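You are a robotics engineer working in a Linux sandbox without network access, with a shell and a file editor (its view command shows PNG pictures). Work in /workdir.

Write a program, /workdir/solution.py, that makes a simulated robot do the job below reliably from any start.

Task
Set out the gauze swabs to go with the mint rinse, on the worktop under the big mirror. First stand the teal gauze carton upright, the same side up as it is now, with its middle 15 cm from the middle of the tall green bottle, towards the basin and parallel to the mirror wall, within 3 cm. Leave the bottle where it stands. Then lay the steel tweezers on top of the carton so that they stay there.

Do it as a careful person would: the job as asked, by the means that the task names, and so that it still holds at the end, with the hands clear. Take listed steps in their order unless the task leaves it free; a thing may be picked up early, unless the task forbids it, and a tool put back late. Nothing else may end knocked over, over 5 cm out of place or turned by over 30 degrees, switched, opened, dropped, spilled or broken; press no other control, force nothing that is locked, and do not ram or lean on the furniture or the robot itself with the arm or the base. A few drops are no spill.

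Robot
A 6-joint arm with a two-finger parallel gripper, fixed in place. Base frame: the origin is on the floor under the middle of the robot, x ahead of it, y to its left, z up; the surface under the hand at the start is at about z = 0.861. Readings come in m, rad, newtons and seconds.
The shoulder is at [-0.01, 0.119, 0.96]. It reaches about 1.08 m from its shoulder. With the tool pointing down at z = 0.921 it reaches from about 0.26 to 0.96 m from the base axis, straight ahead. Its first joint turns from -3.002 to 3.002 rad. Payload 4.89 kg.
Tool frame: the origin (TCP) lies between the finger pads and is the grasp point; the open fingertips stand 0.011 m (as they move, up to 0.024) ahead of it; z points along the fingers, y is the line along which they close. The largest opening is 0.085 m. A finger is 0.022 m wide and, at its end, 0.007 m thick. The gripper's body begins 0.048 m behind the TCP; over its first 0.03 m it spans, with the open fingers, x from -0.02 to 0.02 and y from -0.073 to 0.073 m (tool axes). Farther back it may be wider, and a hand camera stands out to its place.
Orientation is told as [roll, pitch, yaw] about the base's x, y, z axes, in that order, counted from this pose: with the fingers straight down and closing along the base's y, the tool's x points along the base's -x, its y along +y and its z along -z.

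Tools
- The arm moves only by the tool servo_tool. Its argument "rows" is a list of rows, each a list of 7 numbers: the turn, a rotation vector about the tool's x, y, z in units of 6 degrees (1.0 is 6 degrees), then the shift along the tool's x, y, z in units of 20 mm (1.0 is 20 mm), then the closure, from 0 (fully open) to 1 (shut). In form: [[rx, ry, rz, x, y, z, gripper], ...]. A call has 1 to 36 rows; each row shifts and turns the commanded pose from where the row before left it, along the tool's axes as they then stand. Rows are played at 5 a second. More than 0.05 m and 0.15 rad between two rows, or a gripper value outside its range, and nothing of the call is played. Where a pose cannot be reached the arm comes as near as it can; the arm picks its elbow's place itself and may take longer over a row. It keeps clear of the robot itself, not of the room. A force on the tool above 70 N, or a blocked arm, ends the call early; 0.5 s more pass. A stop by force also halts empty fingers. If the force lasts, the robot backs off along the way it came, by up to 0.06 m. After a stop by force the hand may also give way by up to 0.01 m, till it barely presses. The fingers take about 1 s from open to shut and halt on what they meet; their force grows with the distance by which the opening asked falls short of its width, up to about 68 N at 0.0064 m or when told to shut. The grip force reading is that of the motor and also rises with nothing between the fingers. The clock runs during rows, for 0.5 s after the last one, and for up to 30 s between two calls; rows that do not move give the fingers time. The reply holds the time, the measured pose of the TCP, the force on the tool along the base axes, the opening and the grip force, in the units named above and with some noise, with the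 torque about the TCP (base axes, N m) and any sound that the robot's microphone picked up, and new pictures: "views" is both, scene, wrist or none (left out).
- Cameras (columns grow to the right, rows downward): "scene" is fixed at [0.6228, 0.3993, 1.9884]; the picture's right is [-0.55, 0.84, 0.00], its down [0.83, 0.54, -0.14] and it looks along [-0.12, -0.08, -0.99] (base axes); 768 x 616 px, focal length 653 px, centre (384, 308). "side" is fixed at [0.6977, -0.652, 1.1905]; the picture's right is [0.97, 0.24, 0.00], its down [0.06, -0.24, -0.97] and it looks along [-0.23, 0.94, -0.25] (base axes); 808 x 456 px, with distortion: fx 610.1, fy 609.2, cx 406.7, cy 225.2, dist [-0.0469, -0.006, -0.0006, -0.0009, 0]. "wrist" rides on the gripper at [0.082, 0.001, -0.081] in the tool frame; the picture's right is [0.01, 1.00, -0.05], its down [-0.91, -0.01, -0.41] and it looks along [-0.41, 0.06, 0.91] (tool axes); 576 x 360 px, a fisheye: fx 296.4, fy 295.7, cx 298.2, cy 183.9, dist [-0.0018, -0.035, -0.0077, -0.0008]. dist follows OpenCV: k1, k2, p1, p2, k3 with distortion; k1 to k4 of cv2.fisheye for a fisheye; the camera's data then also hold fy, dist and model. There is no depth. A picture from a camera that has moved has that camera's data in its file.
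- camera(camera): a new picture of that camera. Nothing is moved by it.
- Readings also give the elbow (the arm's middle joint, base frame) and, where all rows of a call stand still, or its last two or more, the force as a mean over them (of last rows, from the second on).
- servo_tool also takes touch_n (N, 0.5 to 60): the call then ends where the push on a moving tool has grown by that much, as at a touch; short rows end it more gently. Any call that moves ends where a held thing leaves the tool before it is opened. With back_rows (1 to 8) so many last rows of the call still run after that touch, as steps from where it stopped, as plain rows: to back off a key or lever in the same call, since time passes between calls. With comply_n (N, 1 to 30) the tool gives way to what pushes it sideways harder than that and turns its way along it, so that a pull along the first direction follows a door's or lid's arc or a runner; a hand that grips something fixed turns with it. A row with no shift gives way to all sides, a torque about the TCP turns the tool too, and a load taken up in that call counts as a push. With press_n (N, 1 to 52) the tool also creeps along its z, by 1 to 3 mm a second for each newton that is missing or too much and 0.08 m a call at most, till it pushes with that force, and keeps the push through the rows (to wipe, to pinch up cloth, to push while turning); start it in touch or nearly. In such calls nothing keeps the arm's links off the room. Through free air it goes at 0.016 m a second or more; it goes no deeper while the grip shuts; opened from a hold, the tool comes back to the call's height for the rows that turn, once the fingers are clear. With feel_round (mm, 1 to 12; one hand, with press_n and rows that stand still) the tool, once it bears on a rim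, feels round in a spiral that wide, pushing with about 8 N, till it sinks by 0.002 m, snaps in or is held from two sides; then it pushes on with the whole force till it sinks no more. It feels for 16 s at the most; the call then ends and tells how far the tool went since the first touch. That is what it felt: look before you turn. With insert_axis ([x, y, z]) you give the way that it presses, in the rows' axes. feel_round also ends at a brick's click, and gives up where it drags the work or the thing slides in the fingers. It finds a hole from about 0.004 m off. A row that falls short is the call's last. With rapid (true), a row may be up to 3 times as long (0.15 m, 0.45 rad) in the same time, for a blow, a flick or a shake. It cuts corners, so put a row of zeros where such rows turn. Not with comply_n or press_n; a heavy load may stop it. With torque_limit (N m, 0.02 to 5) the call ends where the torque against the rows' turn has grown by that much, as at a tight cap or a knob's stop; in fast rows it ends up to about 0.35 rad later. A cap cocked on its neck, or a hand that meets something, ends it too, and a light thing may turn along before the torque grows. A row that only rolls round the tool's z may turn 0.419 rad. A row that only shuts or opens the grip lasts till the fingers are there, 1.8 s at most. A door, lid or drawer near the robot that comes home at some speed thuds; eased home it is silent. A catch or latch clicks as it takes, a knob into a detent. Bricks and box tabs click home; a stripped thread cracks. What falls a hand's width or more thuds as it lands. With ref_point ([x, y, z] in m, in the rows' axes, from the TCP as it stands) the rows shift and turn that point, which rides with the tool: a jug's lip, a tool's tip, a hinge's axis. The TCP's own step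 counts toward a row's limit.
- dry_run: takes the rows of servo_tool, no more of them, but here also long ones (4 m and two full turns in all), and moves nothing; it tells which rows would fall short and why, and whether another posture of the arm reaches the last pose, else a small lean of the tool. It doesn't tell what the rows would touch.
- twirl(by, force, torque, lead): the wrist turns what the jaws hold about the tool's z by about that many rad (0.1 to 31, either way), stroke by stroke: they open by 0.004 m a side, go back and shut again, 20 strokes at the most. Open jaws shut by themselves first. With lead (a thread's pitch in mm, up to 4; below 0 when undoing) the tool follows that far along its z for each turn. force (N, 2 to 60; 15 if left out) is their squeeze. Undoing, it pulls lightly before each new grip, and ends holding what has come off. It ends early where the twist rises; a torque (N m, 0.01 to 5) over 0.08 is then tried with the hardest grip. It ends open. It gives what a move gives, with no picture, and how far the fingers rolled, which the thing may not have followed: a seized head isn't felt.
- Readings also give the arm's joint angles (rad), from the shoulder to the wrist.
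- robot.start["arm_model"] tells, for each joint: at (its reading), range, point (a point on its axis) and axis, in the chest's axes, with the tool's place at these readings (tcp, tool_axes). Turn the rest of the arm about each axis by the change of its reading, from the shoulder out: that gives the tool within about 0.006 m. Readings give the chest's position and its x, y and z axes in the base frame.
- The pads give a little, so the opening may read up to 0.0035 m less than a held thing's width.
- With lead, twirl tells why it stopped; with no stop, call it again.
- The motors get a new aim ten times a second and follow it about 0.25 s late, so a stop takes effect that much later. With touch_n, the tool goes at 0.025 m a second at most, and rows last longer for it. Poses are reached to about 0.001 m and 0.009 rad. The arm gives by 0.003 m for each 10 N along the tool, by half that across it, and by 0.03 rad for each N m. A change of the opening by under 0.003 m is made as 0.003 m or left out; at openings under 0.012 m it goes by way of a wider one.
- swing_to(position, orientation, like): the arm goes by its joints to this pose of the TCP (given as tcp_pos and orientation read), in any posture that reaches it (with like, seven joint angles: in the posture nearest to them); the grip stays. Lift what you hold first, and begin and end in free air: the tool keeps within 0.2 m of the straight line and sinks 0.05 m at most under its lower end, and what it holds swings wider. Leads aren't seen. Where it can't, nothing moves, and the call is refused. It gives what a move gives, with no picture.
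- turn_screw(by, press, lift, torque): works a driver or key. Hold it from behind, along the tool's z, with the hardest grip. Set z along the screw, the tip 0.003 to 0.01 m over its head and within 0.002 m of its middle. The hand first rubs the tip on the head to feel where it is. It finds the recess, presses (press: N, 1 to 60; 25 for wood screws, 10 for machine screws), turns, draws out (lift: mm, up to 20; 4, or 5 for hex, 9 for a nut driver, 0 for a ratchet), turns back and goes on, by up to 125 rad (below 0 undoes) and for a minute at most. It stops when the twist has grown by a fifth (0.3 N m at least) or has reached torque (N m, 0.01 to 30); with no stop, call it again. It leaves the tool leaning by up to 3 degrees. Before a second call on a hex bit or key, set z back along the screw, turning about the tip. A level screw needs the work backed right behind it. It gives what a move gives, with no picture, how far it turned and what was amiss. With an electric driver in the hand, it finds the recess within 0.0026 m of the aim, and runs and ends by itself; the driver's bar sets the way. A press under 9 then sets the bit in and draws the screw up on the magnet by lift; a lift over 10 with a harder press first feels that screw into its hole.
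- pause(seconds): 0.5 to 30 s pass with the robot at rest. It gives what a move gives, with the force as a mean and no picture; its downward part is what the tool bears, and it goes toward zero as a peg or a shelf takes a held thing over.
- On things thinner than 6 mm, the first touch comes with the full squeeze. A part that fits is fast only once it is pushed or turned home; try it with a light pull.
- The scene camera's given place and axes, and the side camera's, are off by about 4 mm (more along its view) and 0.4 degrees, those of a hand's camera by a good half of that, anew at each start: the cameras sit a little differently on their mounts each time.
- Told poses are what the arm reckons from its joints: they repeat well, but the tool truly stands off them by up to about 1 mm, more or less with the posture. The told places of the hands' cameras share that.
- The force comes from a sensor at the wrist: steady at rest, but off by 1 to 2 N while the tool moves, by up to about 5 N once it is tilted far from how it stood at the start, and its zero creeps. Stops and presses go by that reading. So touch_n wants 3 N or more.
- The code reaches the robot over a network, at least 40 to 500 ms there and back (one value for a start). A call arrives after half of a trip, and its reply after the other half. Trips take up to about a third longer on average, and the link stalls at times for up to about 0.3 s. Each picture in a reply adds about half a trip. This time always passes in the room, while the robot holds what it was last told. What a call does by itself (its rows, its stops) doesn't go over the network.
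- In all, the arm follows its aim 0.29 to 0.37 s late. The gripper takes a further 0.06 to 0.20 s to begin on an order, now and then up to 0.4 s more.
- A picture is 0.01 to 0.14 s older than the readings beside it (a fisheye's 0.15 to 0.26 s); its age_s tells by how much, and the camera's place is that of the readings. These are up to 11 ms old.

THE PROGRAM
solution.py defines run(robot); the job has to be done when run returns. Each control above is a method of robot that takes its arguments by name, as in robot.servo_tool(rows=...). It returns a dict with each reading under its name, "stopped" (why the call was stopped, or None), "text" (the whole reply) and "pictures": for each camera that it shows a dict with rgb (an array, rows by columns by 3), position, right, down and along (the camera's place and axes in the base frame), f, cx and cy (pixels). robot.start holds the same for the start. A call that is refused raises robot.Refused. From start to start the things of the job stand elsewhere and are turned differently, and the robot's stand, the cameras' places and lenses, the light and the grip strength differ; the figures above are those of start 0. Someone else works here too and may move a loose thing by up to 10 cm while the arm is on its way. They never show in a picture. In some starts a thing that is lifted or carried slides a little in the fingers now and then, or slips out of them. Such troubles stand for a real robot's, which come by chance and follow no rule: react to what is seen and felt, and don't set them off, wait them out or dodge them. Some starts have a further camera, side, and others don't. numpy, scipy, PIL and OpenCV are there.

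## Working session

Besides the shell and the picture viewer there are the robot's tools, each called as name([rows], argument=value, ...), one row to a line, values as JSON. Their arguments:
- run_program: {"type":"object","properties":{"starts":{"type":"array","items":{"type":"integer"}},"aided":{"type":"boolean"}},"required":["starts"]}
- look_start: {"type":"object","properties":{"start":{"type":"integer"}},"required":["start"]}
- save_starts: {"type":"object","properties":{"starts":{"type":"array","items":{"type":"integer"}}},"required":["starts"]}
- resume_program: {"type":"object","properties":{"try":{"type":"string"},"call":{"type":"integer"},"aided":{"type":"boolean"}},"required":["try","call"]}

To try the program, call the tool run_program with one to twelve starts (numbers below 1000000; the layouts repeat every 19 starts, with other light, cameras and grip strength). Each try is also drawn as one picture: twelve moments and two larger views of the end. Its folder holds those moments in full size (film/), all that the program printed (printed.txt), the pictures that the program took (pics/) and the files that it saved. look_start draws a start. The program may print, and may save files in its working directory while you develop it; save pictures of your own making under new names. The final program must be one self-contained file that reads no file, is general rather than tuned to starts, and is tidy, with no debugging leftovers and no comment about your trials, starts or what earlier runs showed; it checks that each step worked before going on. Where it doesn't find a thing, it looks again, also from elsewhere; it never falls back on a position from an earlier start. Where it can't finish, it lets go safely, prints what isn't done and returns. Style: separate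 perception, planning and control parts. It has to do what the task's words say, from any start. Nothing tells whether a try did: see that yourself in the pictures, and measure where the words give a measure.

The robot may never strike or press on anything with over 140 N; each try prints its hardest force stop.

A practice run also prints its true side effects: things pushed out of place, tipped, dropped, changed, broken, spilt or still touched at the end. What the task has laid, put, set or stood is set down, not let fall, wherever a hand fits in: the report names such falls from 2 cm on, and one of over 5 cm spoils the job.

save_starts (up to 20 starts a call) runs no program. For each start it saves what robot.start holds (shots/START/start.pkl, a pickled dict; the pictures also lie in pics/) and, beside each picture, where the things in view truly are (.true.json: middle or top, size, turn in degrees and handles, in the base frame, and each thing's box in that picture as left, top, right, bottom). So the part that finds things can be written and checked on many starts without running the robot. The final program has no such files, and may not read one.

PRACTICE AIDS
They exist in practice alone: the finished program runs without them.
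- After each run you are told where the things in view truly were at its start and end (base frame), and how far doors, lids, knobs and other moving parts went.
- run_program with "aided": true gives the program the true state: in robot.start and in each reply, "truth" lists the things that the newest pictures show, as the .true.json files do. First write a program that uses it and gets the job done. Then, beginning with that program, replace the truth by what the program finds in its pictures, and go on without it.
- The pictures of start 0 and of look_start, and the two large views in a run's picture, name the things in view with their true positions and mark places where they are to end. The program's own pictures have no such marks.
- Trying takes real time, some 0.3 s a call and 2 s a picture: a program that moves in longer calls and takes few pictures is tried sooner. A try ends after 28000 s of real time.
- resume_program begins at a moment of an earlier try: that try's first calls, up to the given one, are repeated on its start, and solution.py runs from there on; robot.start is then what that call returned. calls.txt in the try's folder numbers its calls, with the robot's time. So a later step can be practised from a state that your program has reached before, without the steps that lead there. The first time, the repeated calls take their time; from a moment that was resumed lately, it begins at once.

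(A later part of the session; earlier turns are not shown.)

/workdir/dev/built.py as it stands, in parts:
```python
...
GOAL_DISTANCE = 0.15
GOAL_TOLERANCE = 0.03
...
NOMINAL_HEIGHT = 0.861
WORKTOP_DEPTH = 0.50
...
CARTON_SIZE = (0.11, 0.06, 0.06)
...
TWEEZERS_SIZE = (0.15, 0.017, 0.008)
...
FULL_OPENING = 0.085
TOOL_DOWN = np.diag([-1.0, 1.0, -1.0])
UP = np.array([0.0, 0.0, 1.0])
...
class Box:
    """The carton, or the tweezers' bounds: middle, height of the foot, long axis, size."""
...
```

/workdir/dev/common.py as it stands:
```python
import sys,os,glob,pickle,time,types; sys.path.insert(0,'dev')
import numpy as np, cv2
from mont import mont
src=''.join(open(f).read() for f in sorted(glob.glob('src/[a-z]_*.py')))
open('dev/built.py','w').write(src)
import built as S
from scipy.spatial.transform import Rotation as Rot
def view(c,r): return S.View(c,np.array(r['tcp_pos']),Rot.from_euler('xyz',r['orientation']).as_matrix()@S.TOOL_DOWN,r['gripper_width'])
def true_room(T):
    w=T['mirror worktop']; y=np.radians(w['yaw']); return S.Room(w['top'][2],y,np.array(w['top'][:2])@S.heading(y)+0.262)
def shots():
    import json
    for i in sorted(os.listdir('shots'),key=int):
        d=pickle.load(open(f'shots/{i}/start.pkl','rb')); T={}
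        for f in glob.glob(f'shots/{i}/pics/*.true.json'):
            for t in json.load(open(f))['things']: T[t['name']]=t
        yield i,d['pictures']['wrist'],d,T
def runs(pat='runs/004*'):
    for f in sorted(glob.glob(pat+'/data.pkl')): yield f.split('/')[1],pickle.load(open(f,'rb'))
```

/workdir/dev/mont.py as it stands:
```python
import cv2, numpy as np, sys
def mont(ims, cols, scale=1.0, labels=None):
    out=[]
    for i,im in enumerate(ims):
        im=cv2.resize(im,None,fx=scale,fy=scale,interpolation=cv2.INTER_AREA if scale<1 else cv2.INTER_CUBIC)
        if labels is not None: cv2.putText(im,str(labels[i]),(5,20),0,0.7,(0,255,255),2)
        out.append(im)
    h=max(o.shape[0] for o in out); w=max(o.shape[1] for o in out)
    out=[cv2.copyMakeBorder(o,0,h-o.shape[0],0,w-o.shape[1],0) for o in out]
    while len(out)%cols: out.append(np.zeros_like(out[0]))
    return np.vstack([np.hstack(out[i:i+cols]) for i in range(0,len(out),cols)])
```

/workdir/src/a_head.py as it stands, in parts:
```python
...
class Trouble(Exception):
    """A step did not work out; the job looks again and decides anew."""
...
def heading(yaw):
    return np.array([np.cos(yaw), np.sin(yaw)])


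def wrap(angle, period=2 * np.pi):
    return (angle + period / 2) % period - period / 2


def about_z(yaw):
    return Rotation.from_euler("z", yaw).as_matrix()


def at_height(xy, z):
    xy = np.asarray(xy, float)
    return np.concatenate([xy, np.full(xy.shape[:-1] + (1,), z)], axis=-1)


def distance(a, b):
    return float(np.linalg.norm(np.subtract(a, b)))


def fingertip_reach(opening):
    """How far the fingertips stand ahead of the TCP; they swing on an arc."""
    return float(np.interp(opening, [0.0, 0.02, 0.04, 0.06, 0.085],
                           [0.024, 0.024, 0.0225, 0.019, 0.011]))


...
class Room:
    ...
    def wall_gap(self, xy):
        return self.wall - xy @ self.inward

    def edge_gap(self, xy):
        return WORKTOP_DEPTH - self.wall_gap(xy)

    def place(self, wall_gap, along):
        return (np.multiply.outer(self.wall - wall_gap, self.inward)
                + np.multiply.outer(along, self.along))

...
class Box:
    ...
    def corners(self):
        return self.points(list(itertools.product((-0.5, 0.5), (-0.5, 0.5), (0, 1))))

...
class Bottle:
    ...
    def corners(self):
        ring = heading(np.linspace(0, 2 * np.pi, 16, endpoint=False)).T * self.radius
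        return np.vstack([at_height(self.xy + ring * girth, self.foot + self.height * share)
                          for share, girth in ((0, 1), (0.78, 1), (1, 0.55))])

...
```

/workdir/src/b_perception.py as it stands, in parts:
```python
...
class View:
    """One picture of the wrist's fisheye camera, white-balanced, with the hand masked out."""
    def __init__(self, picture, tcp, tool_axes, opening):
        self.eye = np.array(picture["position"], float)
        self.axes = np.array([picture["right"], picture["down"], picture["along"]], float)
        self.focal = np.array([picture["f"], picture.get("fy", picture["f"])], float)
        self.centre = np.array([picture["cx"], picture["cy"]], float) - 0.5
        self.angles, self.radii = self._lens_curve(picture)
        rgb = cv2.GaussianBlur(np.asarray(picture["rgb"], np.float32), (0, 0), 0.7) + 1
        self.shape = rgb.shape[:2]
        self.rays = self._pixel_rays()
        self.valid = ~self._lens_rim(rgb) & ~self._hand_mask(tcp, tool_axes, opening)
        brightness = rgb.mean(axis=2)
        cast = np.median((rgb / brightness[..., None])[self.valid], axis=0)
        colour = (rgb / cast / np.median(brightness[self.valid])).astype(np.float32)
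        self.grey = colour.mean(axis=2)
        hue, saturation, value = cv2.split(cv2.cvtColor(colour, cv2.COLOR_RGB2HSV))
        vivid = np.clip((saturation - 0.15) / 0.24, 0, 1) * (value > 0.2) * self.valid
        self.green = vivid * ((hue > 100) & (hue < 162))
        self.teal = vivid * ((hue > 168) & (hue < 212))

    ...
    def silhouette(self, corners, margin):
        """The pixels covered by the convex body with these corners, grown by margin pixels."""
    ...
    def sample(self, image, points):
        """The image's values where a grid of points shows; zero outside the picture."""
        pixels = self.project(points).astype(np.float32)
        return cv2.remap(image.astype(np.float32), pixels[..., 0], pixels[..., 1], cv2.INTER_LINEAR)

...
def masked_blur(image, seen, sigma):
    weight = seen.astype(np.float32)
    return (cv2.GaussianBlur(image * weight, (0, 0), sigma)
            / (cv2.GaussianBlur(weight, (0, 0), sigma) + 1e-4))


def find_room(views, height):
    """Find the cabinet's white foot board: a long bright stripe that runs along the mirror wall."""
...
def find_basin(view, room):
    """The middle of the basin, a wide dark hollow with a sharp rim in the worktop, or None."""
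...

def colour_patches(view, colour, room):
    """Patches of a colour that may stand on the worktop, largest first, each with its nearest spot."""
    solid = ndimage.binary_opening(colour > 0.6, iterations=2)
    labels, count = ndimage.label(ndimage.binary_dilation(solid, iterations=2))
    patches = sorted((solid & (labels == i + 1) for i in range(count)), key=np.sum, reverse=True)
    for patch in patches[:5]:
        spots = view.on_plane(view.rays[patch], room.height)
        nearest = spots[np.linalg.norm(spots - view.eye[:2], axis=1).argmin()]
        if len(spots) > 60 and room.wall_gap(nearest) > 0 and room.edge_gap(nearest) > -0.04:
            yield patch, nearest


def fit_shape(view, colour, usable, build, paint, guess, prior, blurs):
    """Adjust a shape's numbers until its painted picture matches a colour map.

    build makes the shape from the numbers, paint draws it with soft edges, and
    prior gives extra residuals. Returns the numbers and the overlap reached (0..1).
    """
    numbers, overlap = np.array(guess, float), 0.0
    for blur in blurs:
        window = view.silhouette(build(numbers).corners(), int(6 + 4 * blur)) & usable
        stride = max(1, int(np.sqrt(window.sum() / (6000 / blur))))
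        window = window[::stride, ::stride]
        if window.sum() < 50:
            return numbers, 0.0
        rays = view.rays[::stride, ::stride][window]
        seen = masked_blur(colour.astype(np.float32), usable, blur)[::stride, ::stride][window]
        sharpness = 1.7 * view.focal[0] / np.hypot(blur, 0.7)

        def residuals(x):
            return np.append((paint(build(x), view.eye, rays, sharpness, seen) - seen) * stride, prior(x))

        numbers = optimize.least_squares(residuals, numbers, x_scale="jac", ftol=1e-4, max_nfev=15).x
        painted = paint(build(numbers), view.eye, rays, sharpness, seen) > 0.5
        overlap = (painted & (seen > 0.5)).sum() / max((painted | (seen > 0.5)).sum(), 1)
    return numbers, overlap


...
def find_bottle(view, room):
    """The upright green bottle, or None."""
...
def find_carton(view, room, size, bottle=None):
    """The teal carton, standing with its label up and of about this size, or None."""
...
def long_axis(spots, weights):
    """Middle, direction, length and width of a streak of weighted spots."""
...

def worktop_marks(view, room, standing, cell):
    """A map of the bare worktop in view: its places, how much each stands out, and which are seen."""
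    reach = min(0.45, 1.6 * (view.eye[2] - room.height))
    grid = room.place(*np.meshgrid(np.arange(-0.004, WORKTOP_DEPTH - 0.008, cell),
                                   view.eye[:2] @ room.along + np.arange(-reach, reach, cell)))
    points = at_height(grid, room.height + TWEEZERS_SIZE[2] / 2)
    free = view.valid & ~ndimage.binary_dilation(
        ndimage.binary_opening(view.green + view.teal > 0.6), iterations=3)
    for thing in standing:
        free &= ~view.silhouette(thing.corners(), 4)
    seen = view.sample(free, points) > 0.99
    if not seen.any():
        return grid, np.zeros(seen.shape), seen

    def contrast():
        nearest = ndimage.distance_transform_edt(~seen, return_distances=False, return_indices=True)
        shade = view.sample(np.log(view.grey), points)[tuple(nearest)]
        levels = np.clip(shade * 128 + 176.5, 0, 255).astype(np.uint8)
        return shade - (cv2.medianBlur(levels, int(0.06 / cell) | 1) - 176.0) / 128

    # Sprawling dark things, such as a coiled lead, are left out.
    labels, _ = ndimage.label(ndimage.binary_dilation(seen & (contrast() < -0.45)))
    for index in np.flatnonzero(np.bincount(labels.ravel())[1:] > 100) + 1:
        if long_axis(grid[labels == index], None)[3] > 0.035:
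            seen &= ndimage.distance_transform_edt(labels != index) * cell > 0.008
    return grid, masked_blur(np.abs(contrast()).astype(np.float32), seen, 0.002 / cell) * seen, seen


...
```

View /workdir/dev/a.png

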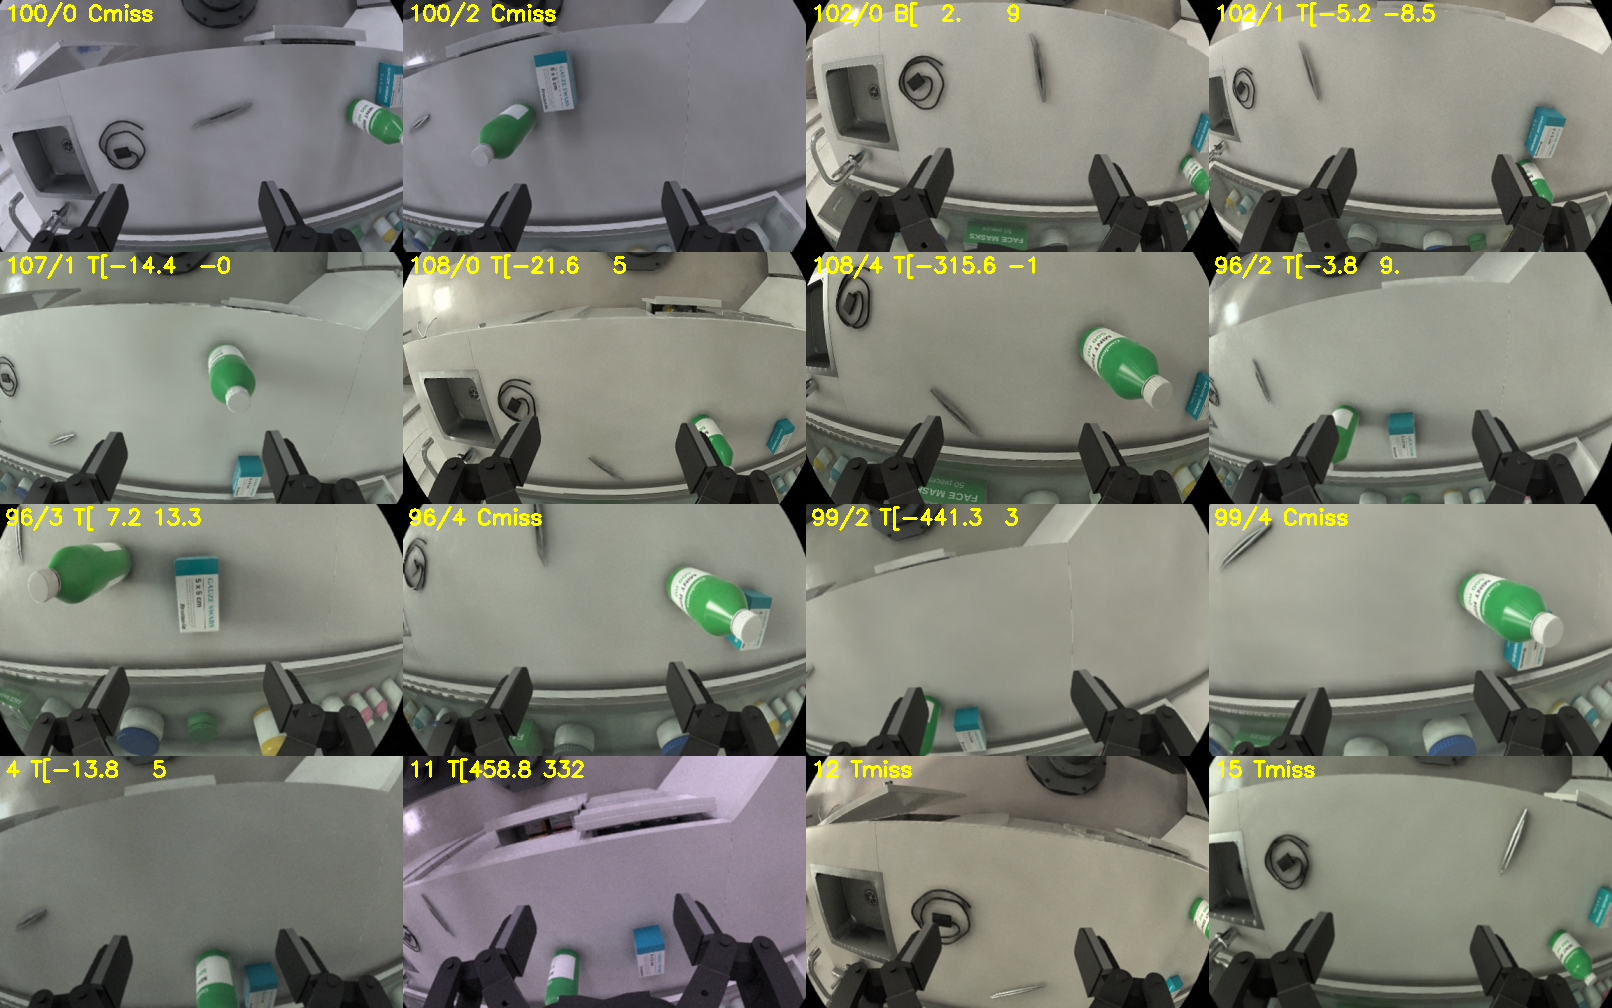

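```bash
cd /workdir; cat > dev/t4.py <<'E'
from common import *
items=[(f'{n[9:]}/{k}',c,r,L[-1][2]) for n,L in runs() for k,(c,r,T) in enumerate(L)]+list(shots())
ims=[];lab=[]
for name,c,r,T in items:
    if name not in sys.argv[1:]: continue
    v=view(c,r); room=true_room(T)
    b=S.find_bottle(v,room); ca=S.find_carton(v,room,S.CARTON_SIZE,b)
    g,m,seen=S.worktop_marks(v,room,[x for x in (b,ca) if x],0.0015)
    im=cv2.applyColorMap(np.clip(m*1000,0,255).astype(np.uint8),cv2.COLORMAP_TURBO); im[~seen]=128; ims.append(im.transpose(1,0,2)[::-1].copy()); lab.append(name)
cv2.imwrite('dev/a.png',mont(ims,3,0.8,lab))
E
python3 dev/t4.py 12 15 11 108/0 108/4 108/6 99/2 21 101/5
```

```text
(no output)
```

View /workdir/dev/a.png

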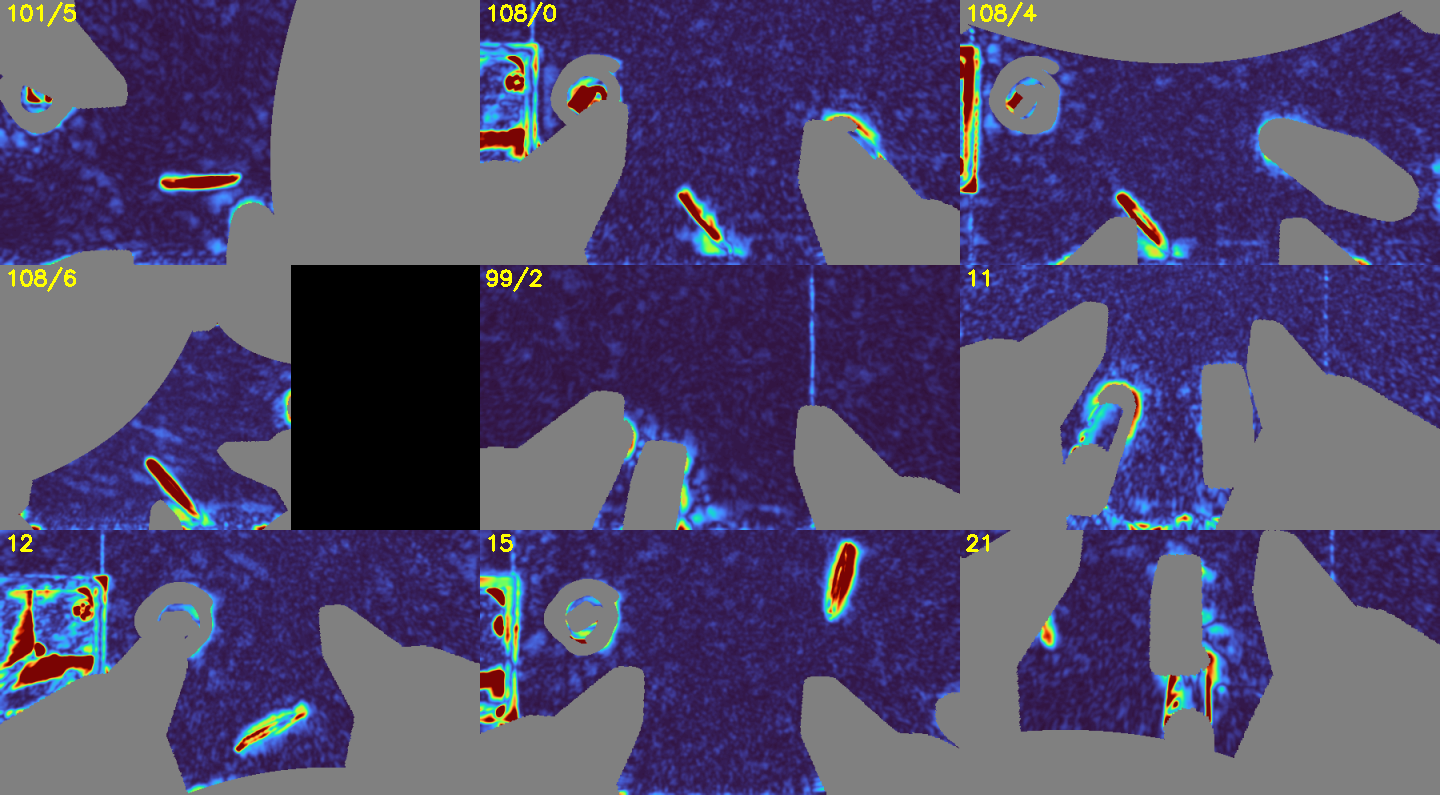

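```bash
cd /workdir; python3 - <<'E'
s=open('src/b_perception.py').read()
# overlap judged against solid colour only
s=s.replace('''    numbers, overlap = np.array(guess, float), 0.0
''','''    numbers, overlap = np.array(guess, float), 0.0
    solid = solid_part(colour)
''')
s=s.replace('''        overlap = (painted & (seen > 0.5)).sum() / max((painted | (seen > 0.5)).sum(), 1)
''','''        either = painted | solid[::stride, ::stride][window]
        overlap = (painted & (seen > 0.5)).sum() / max(either.sum(), 1)
''')
s=s.replace('''def colour_patches(''','''def solid_part(colour):
    """Where a colour fills an area, leaving out print and specks."""
    return cv2.morphologyEx((colour > 0.6).astype(np.uint8), cv2.MORPH_OPEN, np.ones((5, 5))) > 0


def colour_patches(''').replace('solid = ndimage.binary_opening(colour > 0.6, iterations=2)','solid = solid_part(colour)')
a=s.index('def worktop_marks')
s=s[:a]+'''def worktop_marks(view, points, seen, cell):
    """How much each place of a map of the worktop stands out, and which places are bare enough to tell."""
    shade, seen = view.sample(np.log(view.grey), points), seen.copy()

    def contrast():
        nearest = ndimage.distance_transform_edt(~seen, return_distances=False, return_indices=True)
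        levels = np.clip(shade[tuple(nearest)] * 128 + 176.5, 0, 255).astype(np.uint8)
        return (shade - (cv2.medianBlur(levels, int(0.06 / cell) | 1) - 176.0) / 128).astype(np.float32)

    # Sprawling dark things, such as a coiled lead, are left out.
    labels, _ = ndimage.label(ndimage.binary_dilation(seen & (contrast() < -0.45)))
    for index in np.flatnonzero(np.bincount(labels.ravel())[1:] > 100) + 1:
        if long_axis(points[labels == index, :2], None)[3] > 0.04:
            seen &= ndimage.distance_transform_edt(labels != index) * cell > 0.008
    return masked_blur(np.abs(contrast()), seen, 0.002 / cell) * seen, seen


def find_tweezers(view, room, standing):
    """The tweezers, a straight streak of their length with bare worktop around it, or None."""
    cell, reach = 0.0015, min(0.45, 1.6 * (view.eye[2] - room.height))
    grid = room.place(*np.meshgrid(np.arange(-0.004, WORKTOP_DEPTH - 0.008, cell),
                                   view.eye[:2] @ room.along + np.arange(-reach, reach, cell)))
    points = at_height(grid, room.height + TWEEZERS_SIZE[2] / 2)
    covered = np.zeros(grid.shape[:2], bool)
    for thing in standing:
        covered |= view.sample(view.silhouette(thing.corners(), 4), points) > 0.01
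    coloured = ndimage.binary_dilation(solid_part(view.green + view.teal), iterations=3)
    seen = ~covered & (view.sample(view.valid & ~coloured, points) > 0.99)
    if not seen.any():
        return None
    marks, seen = worktop_marks(view, points, seen, cell)

    found, best = None, 0.0
    for level in (0.04, 0.06, 0.09, 0.13, 0.18, 0.24):
        labels, _ = ndimage.label(marks > level)
        for index in np.flatnonzero(np.bincount(labels.ravel())[1:] * cell ** 2 > 0.0009) + 1:
            streak = labels == index
            weights = np.minimum(marks[streak], 0.35)
            middle, yaw, length, width = long_axis(grid[streak], weights)
            if not (0.115 < length < 0.18 and 0.009 < width < 0.04 and weights.mean() > 0.08):
                continue
            away = ndimage.distance_transform_edt(~streak) * cell
            ring = (away > 0.008) & (away < 0.018)
            bare = (seen & (marks < 0.09))[ring].mean()
            beside_thing = bare > 0.4 and bare + covered[ring].mean() > 0.75 and weights.mean() > 0.17
            score = (np.exp(-((length - TWEEZERS_SIZE[0]) / 0.025) ** 2 - (width / 0.04) ** 2)
                     * np.sqrt(weights.mean()) * bare)
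            if (bare > 0.68 or beside_thing) and score > best:
                found, best = Box(middle, room.height, yaw, TWEEZERS_SIZE), score
    return found


def worktop_height(sightings, assumed):
    """The height at which the sight lines to one thing's foot meet.

    sightings holds, for each thing, a list of (eye, place on the assumed height).
    """
    rises = []
    for lines in sightings:
        for (eye_a, a), (eye_b, b) in itertools.combinations(lines, 2):
            parallax = (a - eye_a[:2]) / (eye_a[2] - assumed) - (b - eye_b[:2]) / (eye_b[2] - assumed)
            if np.linalg.norm(parallax) > 0.4:
                rise = (a - b) @ parallax / (parallax @ parallax)
                if abs(rise) < 0.025 and distance(a - b, rise * parallax) < 0.008:
                    rises.append(rise)
    return assumed + float(np.median(rises)) if rises else assumed


def picture_of_top(view, carton):
    """The carton's top as seen from straight above, about a pixel to the millimetre."""
    shares = np.stack(np.meshgrid(np.linspace(-0.5, 0.5, 111), np.linspace(-0.5, 0.5, 61), [1.0],
                                  indexing="ij"), axis=-1)[:, :, 0]
    return np.dstack([view.sample(image, carton.points(shares)) for image in (view.grey, view.teal)])


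def find_tweezers_on_top(view, carton, bare_top):
    return Box(carton.xy, carton.top, carton.yaw, TWEEZERS_SIZE)


'''
open('src/b_perception.py','w').write(s)
E
cat > src/c_planning.py <<'E'
# --------------------------------------------------------------------------
# Planning
#
# A pose is [x, y, z, yaw, pitch]: the TCP, the direction in which the hand
# faces (away from its camera), and its lean about the closing line.
# --------------------------------------------------------------------------

TRAVEL_HEIGHT = 0.25        # of the TCP over the worktop: the fingers pass over the bottle
CARRY_LIFT = 0.022          # loads travel low, so that they have no height to fall from
COMFORTABLE_GAP = 0.03
LEAST_GAP = 0.003
CARTON_GRIP_DEPTH = 0.02    # of the TCP under the carton's top
TWEEZERS_OPENING = 0.042


def tool_axes(poses):
    return Rotation.from_euler("ZY", np.asarray(poses)[..., 3:]).as_matrix() @ TOOL_DOWN


def with_height(pose, z):
    return np.array([pose[0], pose[1], z, pose[3], pose[4]])


def pose_distance(a, b):
    """The way between poses, with turns counted as the way that the hand's rim goes."""
    return np.linalg.norm((b - a) * (1, 1, 1, 0.1, 0.2), axis=-1)


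def poses_between(a, b, spacing=0.01):
    return np.linspace(a, b, int(pose_distance(a, b) / spacing) + 2)


@dataclass(frozen=True)
class Grip:
    """A thing together with a pose of the hand that holds it."""
    thing: Box
    pose: np.ndarray

    def pose_for(self, target):
        """The hand's pose that puts the thing at the target."""
        turn = target.yaw - self.thing.yaw
        offset = about_z(turn) @ (self.pose[:3] - at_height(self.thing.xy, self.thing.foot))
        return np.array([*(at_height(target.xy, target.foot) + offset), self.pose[3] + turn, self.pose[4]])

    def thing_at(self, pose):
        """Where the thing is when the hand has this pose."""
        turn = pose[3] - self.pose[3]
        foot = pose[:3] + about_z(turn) @ (at_height(self.thing.xy, self.thing.foot) - self.pose[:3])
        return Box(foot[:2], foot[2], self.thing.yaw + turn, self.thing.size)

    def balls(self):
        """Points on the thing's outline, as balls without girth in the tool's frame."""
        outline = self.thing.points(list(itertools.product(np.linspace(-0.5, 0.5, 5), (-0.5, 0.5), (0,)))
                                    + [(-0.5, 0, 0), (0.5, 0, 0)])
        return at_height((outline - self.pose[:3]) @ tool_axes(self.pose), 0.0)


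class Body:
    """The hand, the wrist and the forearm's end as balls, and what the arm can reach."""

    def __init__(self, start):
        model = start["arm_model"]
        chest = np.array(start["chest position"])
        base, shoulder, _, elbow, forearm_end, wrist_corner, flange = np.array(model["point"]) + chest
        across, down = np.array(model["axis"][1]), np.array(model["axis"][6])
        tcp = np.array(model["tcp"]) + chest
        wrist = flange + down * ((wrist_corner - flange) @ down)
        self.shoulder = np.array([base[0], base[1], shoulder[2]])
        self.hand_length = distance(wrist, tcp)
        self.wrist_offset = (wrist - base) @ across
        self.wrist_links = distance(wrist, wrist_corner), distance(wrist_corner, forearm_end)
        self.arm_length = sum(np.linalg.norm(np.cross(b - a, across))
                              for a, b in ((shoulder, elbow), (elbow, forearm_end)))
        self.roll_limit = min(np.abs(model["range"][6])) - 0.2
        axes = Rotation.from_euler("xyz", start["orientation"]).as_matrix() @ TOOL_DOWN
        self.camera = (np.array(start["pictures"]["wrist"]["position"]) - start["tcp_pos"]) @ axes

    def hand_balls(self, opening):
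        """Rows of x, y, z and radius in the tool's frame."""
        tip, pad = fingertip_reach(opening), opening / 2
        finger = [(0.007, pad + 0.004, tip - 0.005, 0.005), (0.005, pad + 0.007, tip - 0.022, 0.007),
                  (0.008, pad + 0.008, tip - 0.045, 0.012), (0.007, pad + 0.019, tip - 0.060, 0.013),
                  (0.007, 0.052 + pad / 5, -0.080, 0.013), (0.0, 0.025, -0.072, 0.024)]
        balls = [(x * a, y * b, z, r) for x, y, z, r in finger for a in (-1, 1) for b in (-1, 1)]
        balls += [(0, 0, z, 0.042) for z in np.linspace(-0.105, -self.hand_length - 0.02, 6)]
        balls += [(-0.044, y, z, 0.017) for y in (-0.012, 0.012) for z in (-0.085, -0.1)]
        balls += [(*(self.camera + (0.003, 0, -0.007)), 0.024), (0.055, 0, -0.105, 0.014)]
        return np.array(balls)

    def wrist(self, poses):
        """The arm's azimuth, its cross axis, the wrist's middle, its corner and the forearm's end."""
        down = tool_axes(poses)[:, :, 2]
        middle = poses[:, :3] - self.hand_length * down
        out = middle[:, :2] - self.shoulder[:2]
        azimuth = np.arctan2(out[:, 1], out[:, 0]) - np.arcsin(
            np.clip(self.wrist_offset / np.linalg.norm(out, axis=1), -1, 1))
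        across = at_height(heading(azimuth + np.pi / 2).T, 0.0)
        back = np.cross(across, down)
        corner = middle + self.wrist_links[0] * back / np.linalg.norm(back, axis=1, keepdims=True)
        return azimuth, across, middle, corner, corner - self.wrist_links[1] * across

    def gaps(self, poses, balls, obstacles):
        """For each pose, the least distance to the obstacles; negative if it is out of reach."""
        poses = np.atleast_2d(poses)
        azimuth, across, middle, corner, end = self.wrist(poses)
        arm = [middle + (corner - middle) * share for share in (0.5, 1.15)]
        arm += [corner + (end - corner) * share for share in (-0.15, 0.5, 1.15)]
        arm += [end - np.cross(across, UP) * length for length in (0.06, 0.12)]
        hand = poses[:, None, :3] + np.einsum("nij,kj->nki", tool_axes(poses), balls[:, :3])
        centres = np.concatenate([hand, np.stack(arm, axis=1)], axis=1)
        radii = np.append(balls[:, 3], np.full(len(arm), 0.048))
        gaps = np.min([(obstacle.gap(centres) - radii).min(axis=1) for obstacle in obstacles], axis=0)
        reachable = ((np.linalg.norm(end - self.shoulder, axis=1) < self.arm_length - 0.01)
                     & (np.linalg.norm((middle - self.shoulder)[:, :2], axis=1) > 0.21)
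                     & (np.abs(azimuth - poses[:, 3]) < self.roll_limit))
        return np.where(reachable, gaps, -1.0)


class Planner:
    def __init__(self, body, room):
        self.body, self.room = body, room
        self.travel_height = room.height + TRAVEL_HEIGHT

    def viewpoint(self, xy):
        """A pose within reach and clear of the cabinet from which the camera looks down on a place."""
        xy = self.room.place(np.clip(self.room.wall_gap(xy), 0.12, WORKTOP_DEPTH - 0.05), xy @ self.room.along)
        out = xy - self.body.shoulder[:2]
        xy = self.body.shoulder[:2] + out * min(1.0, self.body.arm_length / np.linalg.norm(out))
        return np.array([*xy, self.travel_height, self.room.yaw, 0.0])

    def tightness(self, poses, balls, obstacles):
        """The cost of coming straight down to each pose; infinite where something is in the way."""
        poses = np.array(poses)
        columns = np.repeat(poses[None], 8, axis=0)
        columns[..., 2] += np.linspace(0, 1, 8)[:, None] ** 2 * (self.travel_height - poses[:, 2])
        gaps = self.body.gaps(columns.reshape(-1, 5), balls, [self.room, *obstacles]).reshape(8, -1).min(axis=0)
        return np.where(gaps < LEAST_GAP, np.inf, 6 * np.maximum(1 - gaps / COMFORTABLE_GAP, 0) ** 2)

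    def grips(self, thing, height, opening, shifts, pitches, obstacles):
        """The free grips across the thing's width as (cost, grip), best first."""
        options = []
        for turns, shift, pitch in itertools.product((-1, 0, 1), shifts, np.radians(pitches)):
            yaw = self.room.yaw + wrap(thing.yaw - self.room.yaw, np.pi) + turns * np.pi
            pose = np.array([*(thing.xy + shift * heading(yaw)), thing.foot + height, yaw, pitch])
            cost = 0.3 * abs(yaw - self.room.yaw) + 40 * abs(shift) + 1.5 * abs(pitch) + 6 * pitch ** 2
            options.append((cost, Grip(thing, pose)))
        tight = self.tightness([grip.pose for _, grip in options], self.body.hand_balls(opening), obstacles)
        return sorted(((cost + extra, grip) for (cost, grip), extra in zip(options, tight) if extra < np.inf),
                      key=lambda option: option[0])

    def carton_grips(self, carton, obstacles):
        return self.grips(carton, carton.size[2] - CARTON_GRIP_DEPTH, FULL_OPENING,
                          (0, -0.012, 0.012, -0.024, 0.024), (0, -8, 8, -16, 16, -24, 24), obstacles)

    def tweezers_grips(self, tweezers, obstacles):
        return self.grips(tweezers, fingertip_reach(0) + 0.002, TWEEZERS_OPENING,
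                          (0, -0.012, 0.012, -0.024, 0.024, -0.036, 0.036), (0, -7, 7, -14, 14, -21, 21), obstacles)

    def carton_targets(self, carton, goal):
        """Where the carton may stand, as (cost, place): best on the goal and square to the wall."""
        shifts = [np.zeros(2)] + [size * heading(self.room.yaw + k * np.pi / 4)
                                  for size in (0.007, 0.014) for k in range(8)]
        return [(120 * np.linalg.norm(shift) + 2 * abs(np.sin(turn)),
                 Box(goal + shift, self.room.height, self.room.yaw + turn, carton.size))
                for shift in shifts for turn in np.arange(4) * np.pi / 2
                if self.room.edge_gap(goal + shift) > 0.02]

    def tweezers_targets(self, carton):
        """Where the tweezers may lie on the carton: best in the middle and along its length."""
        return [(50 * abs(shift) + 2 * abs(np.sin(turn)),
                 Box(carton.xy + shift * heading(carton.yaw), carton.top, carton.yaw + turn, TWEEZERS_SIZE))
                for shift in (0, -0.01, 0.01, -0.018, 0.018) for turn in np.arange(24) * np.pi / 12]

    def parking_targets(self, tweezers, keep_clear):
        """Free places for the tweezers to wait, well away from the given ones."""
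        spots = [tweezers.xy + size * heading(k * np.pi / 6) for size in (0.1, 0.17, 0.24) for k in range(12)]
        return [(5 * distance(xy, tweezers.xy), Box(xy, self.room.height, self.room.yaw + turn, TWEEZERS_SIZE))
                for xy in spots for turn in (0, np.pi)
                if min(self.room.wall_gap(xy), self.room.edge_gap(xy)) > 0.11
                and all(distance(xy, place) > 0.17 for place in keep_clear)]

    def best_target(self, grip, targets, opening, obstacles):
        """The best free target for a gripped thing as (cost, place), or None."""
        options = []
        for cost, target in targets:
            turn = wrap(target.yaw - grip.thing.yaw)
            options.append((cost + 0.2 * abs(turn), replace(target, yaw=grip.thing.yaw + turn)))
        if not options:
            return None
        poses = np.array([grip.pose_for(target) for _, target in options])
        costs = (np.array([cost for cost, _ in options]) + 0.3 * np.abs(poses[:, 3] - self.room.yaw)
                 + self.tightness(poses, self.body.hand_balls(opening), obstacles)
                 + 0.5 * self.tightness(poses, grip.balls(), obstacles))
        return (costs.min(), options[costs.argmin()][1]) if costs.min() < np.inf else None

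    def best_grip(self, grips, targets, opening, obstacles):
        """The grip that does best for picking up and setting down together, or None."""
        best, least = None, np.inf
        for cost, grip in grips:
            if cost >= least:
                break
            target = self.best_target(grip, targets, opening, obstacles)
            if target and cost + target[0] < least:
                best, least = grip, cost + target[0]
        return best

    def path(self, start, end, opening, obstacles, grip=None):
        """Poses that lead to the end round the obstacles; a load stays low and over the worktop."""
        balls, levels = self.body.hand_balls(opening), {start[2], end[2]}
        if grip:
            balls = np.vstack([balls, grip.balls()])
            levels.add(self.travel_height)
        low = min(levels)

        def toll(poses):
            gaps = self.body.gaps(poses, balls, [self.room, *obstacles])
            price = 1 + (0.04 / np.maximum(gaps, 0.001)) ** 3
            if grip:
                price += 150 * (poses[:, 2] - low) + 400 * np.maximum(0.08 - self.room.edge_gap(poses[:, :2]), 0)
            return price

        route = [start, end]
        if toll(poses_between(start, end)).max() > 2:
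            route = straighten([start, *self.lattice_route(start, end, levels, toll), end], toll)
        gaps = self.body.gaps(np.vstack([poses_between(a, b) for a, b in zip(route, route[1:])]),
                              balls, [self.room, *obstacles])
        if gaps.min() < min(LEAST_GAP, gaps[0] - 0.002, gaps[-1] - 0.002):
            raise Trouble("there is no free way for the hand")
        return route[1:]

    def lattice_route(self, start, end, levels, toll):
        """The cheapest route on a lattice of places, heights and stages of the hand's turn."""
        ends = start[:2] @ self.room.along, end[:2] @ self.room.along
        stages = int(np.abs(end - start)[3:].max() / 0.4 + 1.9)
        gap, along, z, stage = np.meshgrid(
            np.arange(0.04, WORKTOP_DEPTH, 0.02), np.arange(min(ends) - 0.14, max(ends) + 0.15, 0.02),
            np.unique(np.round(list(levels), 2)), np.linspace(0, 1, stages), indexing="ij")
        nodes = np.column_stack([self.room.place(gap.ravel(), along.ravel()), z.ravel(),
                                 start[3:] + stage.reshape(-1, 1) * (end - start)[3:]])
        prices, index = toll(nodes), np.arange(len(nodes)).reshape(gap.shape)
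        a = np.concatenate([np.delete(index, -1, axis).ravel() for axis in range(4)])
        b = np.concatenate([np.delete(index, 0, axis).ravel() for axis in range(4)])
        graph = sparse.csr_matrix((pose_distance(nodes[a], nodes[b]) * (prices[a] + prices[b]), (a, b)),
                                  shape=(len(nodes),) * 2)
        _, onward = dijkstra(graph, directed=False, indices=pose_distance(nodes, end).argmin(),
                             return_predecessors=True)
        route = [pose_distance(nodes, start).argmin()]
        while onward[route[-1]] >= 0:
            route.append(onward[route[-1]])
        return nodes[route]


def straighten(route, toll):
    """Replace stretches of a route by straight lines wherever that costs no more."""
    def cost(a, b):
        return toll(poses_between(a, b, 0.005)).mean() * pose_distance(a, b)

    spent = np.cumsum([0] + [cost(a, b) for a, b in zip(route, route[1:])])
    kept = [0]
    while kept[-1] < len(route) - 1:
        i = kept[-1]
        kept.append(next((j for j in range(len(route) - 1, i + 1, -1)
                          if cost(route[i], route[j]) <= spent[j] - spent[i]), i + 1))
    return [route[i] for i in kept]


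E
cat > src/d_control.py <<'E'
# --------------------------------------------------------------------------
# Control
# --------------------------------------------------------------------------

ROW_SHIFT, ROW_TURN, ROWS_PER_CALL = 0.02, np.radians(6), 36
TRAVEL_STEP, CARRY_STEP, GUARDED_STEP, TOUCH_STEP = 0.04, 0.02, 0.005, 0.0015
GUARD_FORCE, TOUCH_FORCE = 6.0, 3.5
CARTON_FORCE = 5.0


class Arm:
    """Moves the tool through poses and keeps the latest readings."""

    def __init__(self, robot):
        self.robot = robot
        self.reading = robot.start
        self.asked_opening = FULL_OPENING
        self.yaw = self.reading["orientation"][2]

    @property
    def position(self):
        return np.array(self.reading["tcp_pos"], float)

    @property
    def axes(self):
        return Rotation.from_euler("xyz", self.reading["orientation"]).as_matrix() @ TOOL_DOWN

    @property
    def pose(self):
        return np.array([*self.position, self.yaw, self.reading["orientation"][1]])

    @property
    def opening(self):
        return self.reading["gripper_width"]

    @property
    def grip_force(self):
        return self.reading["gripper_force"]

    def play(self, rows, **options):
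        closure = np.clip(1 - self.asked_opening / FULL_OPENING, 0, 1)
        try:
            self.reading = self.robot.servo_tool(
                rows=[[float(x) for x in (*row, closure)] for row in rows], **options)
        except self.robot.Refused as refusal:
            raise Trouble(f"a move was refused: {refusal}") from refusal
        joints = self.reading["joint angles"]
        wound = joints[0] - joints[-1]
        self.yaw = wound + wrap(self.reading["orientation"][2] - wound)
        return self.reading["stopped"]

    def rows_to(self, pose, step, eased=False):
        """Rows along the straight line to a pose, none much longer than step."""
        start, peak = self.pose, 1.5 if eased else 1.0
        count = int(peak * max(distance(pose[:3], start[:3]) / step, distance(pose[3:], start[3:]) / 0.12)) + 1
        shares = np.arange(1, count + 1) / count
        rows, position, axes = [], self.position, self.axes
        for share in shares ** 2 * (3 - 2 * shares) if eased else shares:
            aim = start + share * (pose - start)
            turn = Rotation.from_matrix(axes.T @ tool_axes(aim)).as_rotvec()
            rows.append([*(turn / ROW_TURN), *((aim[:3] - position) @ axes / ROW_SHIFT)])
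            position, axes = aim[:3], tool_axes(aim)
        return rows

    def follow(self, rows, **options):
        for first in range(0, len(rows), ROWS_PER_CALL):
            if self.play(rows[first:first + ROWS_PER_CALL], **options):
                break
        return self.reading["stopped"]

    def move(self, pose, step=TRAVEL_STEP):
        stopped = self.follow(self.rows_to(pose, step, eased=True))
        if stopped or pose_distance(self.pose, pose) > 0.012:
            raise Trouble(f"a move fell short: {stopped or 'out of reach'}")

    def feel_to(self, pose, step, force):
        """Go slowly towards a pose; tell whether the hand met something on the way."""
        return bool(self.follow(self.rows_to(pose, step), touch_n=force))

    def touch_down(self, pose, slack):
        """Sink till the hand or its load bears on something; tell whether it did within slack of the pose."""
        near = with_height(pose, pose[2] + slack)
        if self.position[2] > near[2] + 0.002:
            self.feel_to(near, GUARDED_STEP, TOUCH_FORCE)
        deepest, last = with_height(pose, pose[2] - slack), np.inf
        for _ in range(6):
            if not self.feel_to(deepest, TOUCH_STEP, TOUCH_FORCE):
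                return False
            # The sensor's noise can fake a touch; a true one comes again at the same height.
            if self.position[2] > last - 0.001:
                return True
            last = self.position[2]
            self.follow(self.rows_to(with_height(self.pose, last + 0.002), GUARDED_STEP))
        return False

    def set_opening(self, opening):
        self.asked_opening = float(np.clip(opening, 0, FULL_OPENING))
        self.play(np.zeros((2, 6)))

    def squeeze(self, width, force):
        """Close in small steps on a soft thing of about this width; tell whether it is held."""
        self.set_opening(width + 0.003)
        while self.asked_opening > width - 0.012:
            self.set_opening(self.asked_opening - 0.0031)
            if self.grip_force >= force:
                return True
        return False

    def look(self):
        """A picture from the wrist, taken once the hand has come to rest."""
        self.play(np.zeros((1, 6)), views="wrist")
        return View(self.reading["pictures"]["wrist"], self.position, self.axes, self.opening)


E
cat > src/e_job.py <<'E'
# --------------------------------------------------------------------------
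# The job
# --------------------------------------------------------------------------

SWEEPS = ([(0.48, y) for y in (-0.15, 0.15, 0.45)], [(0.54, y) for y in (0.3, 0.0, -0.3)])
SWEEP_HEIGHT = NOMINAL_HEIGHT + 0.33
MOVED = 0.015               # a thing seen this far from where it was has been moved
MOST_ROUNDS = 14


class Job:
    def __init__(self, robot):
        self.arm = Arm(robot)
        self.body = Body(robot.start)
        self.room = self.planner = self.towards_basin = None
        self.things = {}        # where each thing was last seen
        self.in_view = set()    # the things that the latest picture shows
        self.view = None
        self.grip = None        # what the hand holds
        self.bare_top = None    # the carton's top, seen with nothing on it
        self.tweezers_carried = False
        self.undone = ["standing the carton beside the bottle", "laying the tweezers on the carton"]

    def run(self):
        try:
            self.survey()
            for _ in range(MOST_ROUNDS):
                try:
                    if self.next_step():
                        print("Done: the carton stands beside the bottle and the tweezers lie on it.")
                        return
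                except Trouble as trouble:
                    print(f"Looking again, because {trouble}.")
                    self.withdraw()
        except Trouble as trouble:
            print(f"Giving up, because {trouble}.")
        print("Not done: " + "; ".join(self.undone) + ".")

    def next_step(self):
        """See how things stand and do what comes next; tell whether the job is complete."""
        carton = self.locate("carton")
        on_top = self.check_top(carton)
        if "bottle" not in self.in_view:
            self.locate("bottle")
        miss = distance(carton.xy, self.goal)
        if miss > GOAL_TOLERANCE * (0.8 if on_top else 0.65):
            if on_top or self.tweezers_in_the_way():
                self.transfer("tweezers", self.parking_targets)
            else:
                self.transfer("carton", lambda: self.planner.carton_targets(carton, self.goal))
            return False
        print(f"The carton stands {miss * 1000:.0f} mm from its goal.")
        self.undone = self.undone[-1:]
        if not on_top:
            self.locate("tweezers")
            self.transfer("tweezers", lambda: self.planner.tweezers_targets(self.things["carton"]))
        return on_top

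    # Keeping track of the things.

    @property
    def goal(self):
        return self.things["bottle"].xy + GOAL_DISTANCE * self.towards_basin

    def others(self, name):
        return [thing for key, thing in self.things.items() if key != name]

    def survey(self):
        """Look along the worktop to find the wall, the basin, the worktop's height and the things."""
        self.arm.move(with_height(self.arm.pose, SWEEP_HEIGHT))
        views = []
        for sweep in SWEEPS:
            for xy in min(sweep, sweep[::-1], key=lambda stops: distance(stops[0], self.arm.position[:2])):
                self.arm.move(np.array([*xy, SWEEP_HEIGHT, 0.0, 0.0]))
                views.append(self.arm.look())
            self.room = find_room(views, NOMINAL_HEIGHT)
            basins = [find_basin(view, self.room) for view in views if self.room]
            basins = [basin for basin in basins if basin is not None]
            if basins:
                break
        else:
            raise Trouble("the mirror wall and the basin were not both found")

        sightings = {"bottle": [], "carton": []}
        for view in views:
            self.take_in(view, sightings)
            for name in self.in_view:
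                sightings[name].append((view.eye, self.things[name].xy))
        height = worktop_height(sightings.values(), NOMINAL_HEIGHT)
        self.room = find_room(views, height) or replace(self.room, height=height)
        self.planner = Planner(self.body, self.room)
        for view in views:
            self.take_in(view)
        bottle = self.things.get("bottle") or self.locate("bottle")
        self.towards_basin = self.room.along * np.sign((np.median(basins, axis=0) - bottle.xy) @ self.room.along)

    def take_in(self, view, names=("bottle", "carton", "tweezers")):
        finders = {
            "bottle": lambda: find_bottle(view, self.room),
            "carton": lambda: find_carton(view, self.room, CARTON_SIZE, self.things.get("bottle")),
            "tweezers": lambda: find_tweezers(view, self.room, self.others("tweezers"))}
        self.view, self.in_view = view, set()
        for name in names:
            thing = finders[name]()
            if thing:
                self.things[name] = thing
                self.in_view.add(name)

    def locate(self, name):
        """Look down on a thing where it was last seen, then from around there, then along the worktop."""
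        room, spots = self.room, []
        if name in self.things:
            spots = [self.things[name].xy + ahead * room.inward + aside * room.along
                     for ahead, aside in ((0, 0), (0.03, -0.12), (0.03, 0.12), (-0.1, 0))]
        spots += [room.place(0.15, along) for along in (-0.3, -0.05, 0.2, 0.45)]
        spots += [room.place(0.38, along) for along in (0.6, 0.35, 0.1, -0.15)]
        for spot in spots:
            self.travel(self.planner.viewpoint(spot))
            self.take_in(self.arm.look())
            if name in self.in_view:
                return self.things[name]
        raise Trouble(f"the {name} could not be seen from anywhere")

    def check_top(self, carton):
        """Tell whether the latest picture shows the tweezers lying on the carton."""
        if not self.tweezers_carried:
            self.bare_top = picture_of_top(self.view, carton)
            return False
        tweezers = find_tweezers_on_top(self.view, carton, self.bare_top)
        if tweezers:
            self.things["tweezers"] = tweezers
        return tweezers is not None

    def tweezers_in_the_way(self):
        """Tell whether the carton, at its goal, would stand on the tweezers or shut them in."""
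        tweezers = self.things.get("tweezers") or self.locate("tweezers")
        placed = Box(self.goal, self.room.height, self.room.yaw, self.things["carton"].size)
        spine = tweezers.points([(share, 0, 0.5) for share in np.linspace(-0.5, 0.5, 11)])
        gap = placed.gap(spine).min()
        return gap < 0.018 or (gap < 0.08 and not self.planner.tweezers_grips(tweezers, [placed, self.things["bottle"]]))

    def parking_targets(self):
        return self.planner.parking_targets(
            self.things["tweezers"], [self.goal] + [thing.xy for thing in self.others("tweezers")])

    # Moving the things.

    def travel(self, pose):
        """Take the empty hand to a pose at the travel height."""
        if pose_distance(self.arm.pose, pose) > 0.004:
            for waypoint in self.planner.path(self.arm.pose, pose, self.arm.opening, []):
                self.arm.move(waypoint)

    def transfer(self, name, targets):
        """Pick a thing up and set it down; targets() tells where it may go as things then stand."""
        opening = FULL_OPENING if name == "carton" else TWEEZERS_OPENING
        grip = self.approach(name, targets, opening)
        if name == "carton":
            self.take_carton(grip)
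        else:
            self.take_tweezers(grip)
        target = self.carry(name, targets, opening)
        self.things[name] = target
        if not self.arm.touch_down(self.grip.pose_for(target), 0.007):
            raise Trouble(f"the {name} met nothing to rest on")
        self.let_go()

    def approach(self, name, targets, opening):
        """Bring the open hand just over a thing, looking again on the way down; return the grip to take."""
        def choose():
            grips = self.planner.carton_grips if name == "carton" else self.planner.tweezers_grips
            choice = self.planner.best_grip(grips(self.things[name], self.others(name)), targets(),
                                            opening, self.others(name))
            if choice is None:
                raise Trouble(f"the hand has no room to move the {name}")
            return choice

        def confirm():
            before = dict(self.things)
            self.take_in(self.arm.look())
            if name not in self.in_view:
                raise Trouble(f"the hand no longer finds the {name} under it")
            thing = self.things[name]
            turn = wrap(thing.yaw - grip.thing.yaw, np.pi)
            if (distance(thing.xy, grip.thing.xy) > MOVED or abs(turn) > 0.2
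                    or distance(self.things["bottle"].xy, before["bottle"].xy) > MOVED):
                raise Trouble("things are no longer where they were")
            thing = replace(thing, yaw=grip.thing.yaw + turn)
            return Grip(thing, grip.pose_for(thing))

        grip = choose()
        self.arm.set_opening(opening)
        self.travel(with_height(grip.pose, self.planner.travel_height))
        grip = confirm()
        self.arm.move(with_height(grip.pose, grip.pose[2] + 0.06))
        grip = confirm()
        self.arm.move(with_height(grip.pose, grip.pose[2] + 0.045))
        return grip

    def take_carton(self, grip):
        if self.arm.feel_to(grip.pose, GUARDED_STEP, GUARD_FORCE):
            raise Trouble("the fingers met something on their way down round the carton")
        if not self.arm.squeeze(grip.thing.size[1], CARTON_FORCE):
            raise Trouble("the fingers did not close on the carton")
        self.grip = Grip(grip.thing, self.arm.pose)

    def take_tweezers(self, grip):
        if not self.arm.touch_down(grip.pose, 0.015):
            raise Trouble("the fingers did not find the surface under the tweezers")
        self.arm.move(with_height(self.arm.pose, self.arm.position[2] + 0.003))
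        self.arm.set_opening(TWEEZERS_SIZE[1] + 0.004)
        self.arm.set_opening(0.006)
        if not 0.009 < self.arm.opening < TWEEZERS_SIZE[1] + 0.004:
            raise Trouble("the fingers did not close on the tweezers")
        self.grip = Grip(grip.thing, self.arm.pose)
        self.tweezers_carried = True

    def carry(self, name, targets, opening):
        """Carry the held thing over its target in short legs, looking after each; return that target."""
        held_opening = self.arm.opening
        self.arm.move(with_height(self.arm.pose, self.arm.position[2] + CARRY_LIFT), CARRY_STEP / 2)
        for _ in range(20):
            self.things[name] = self.grip.thing_at(self.arm.pose)
            self.take_in(self.arm.look(), [key for key in ("bottle", "carton", "tweezers") if key != name])
            if abs(self.arm.opening - held_opening) > 0.004 or self.arm.grip_force < 1.0:
                raise Trouble(f"the {name} slipped from the fingers")
            grip = Grip(self.things[name], self.arm.pose)
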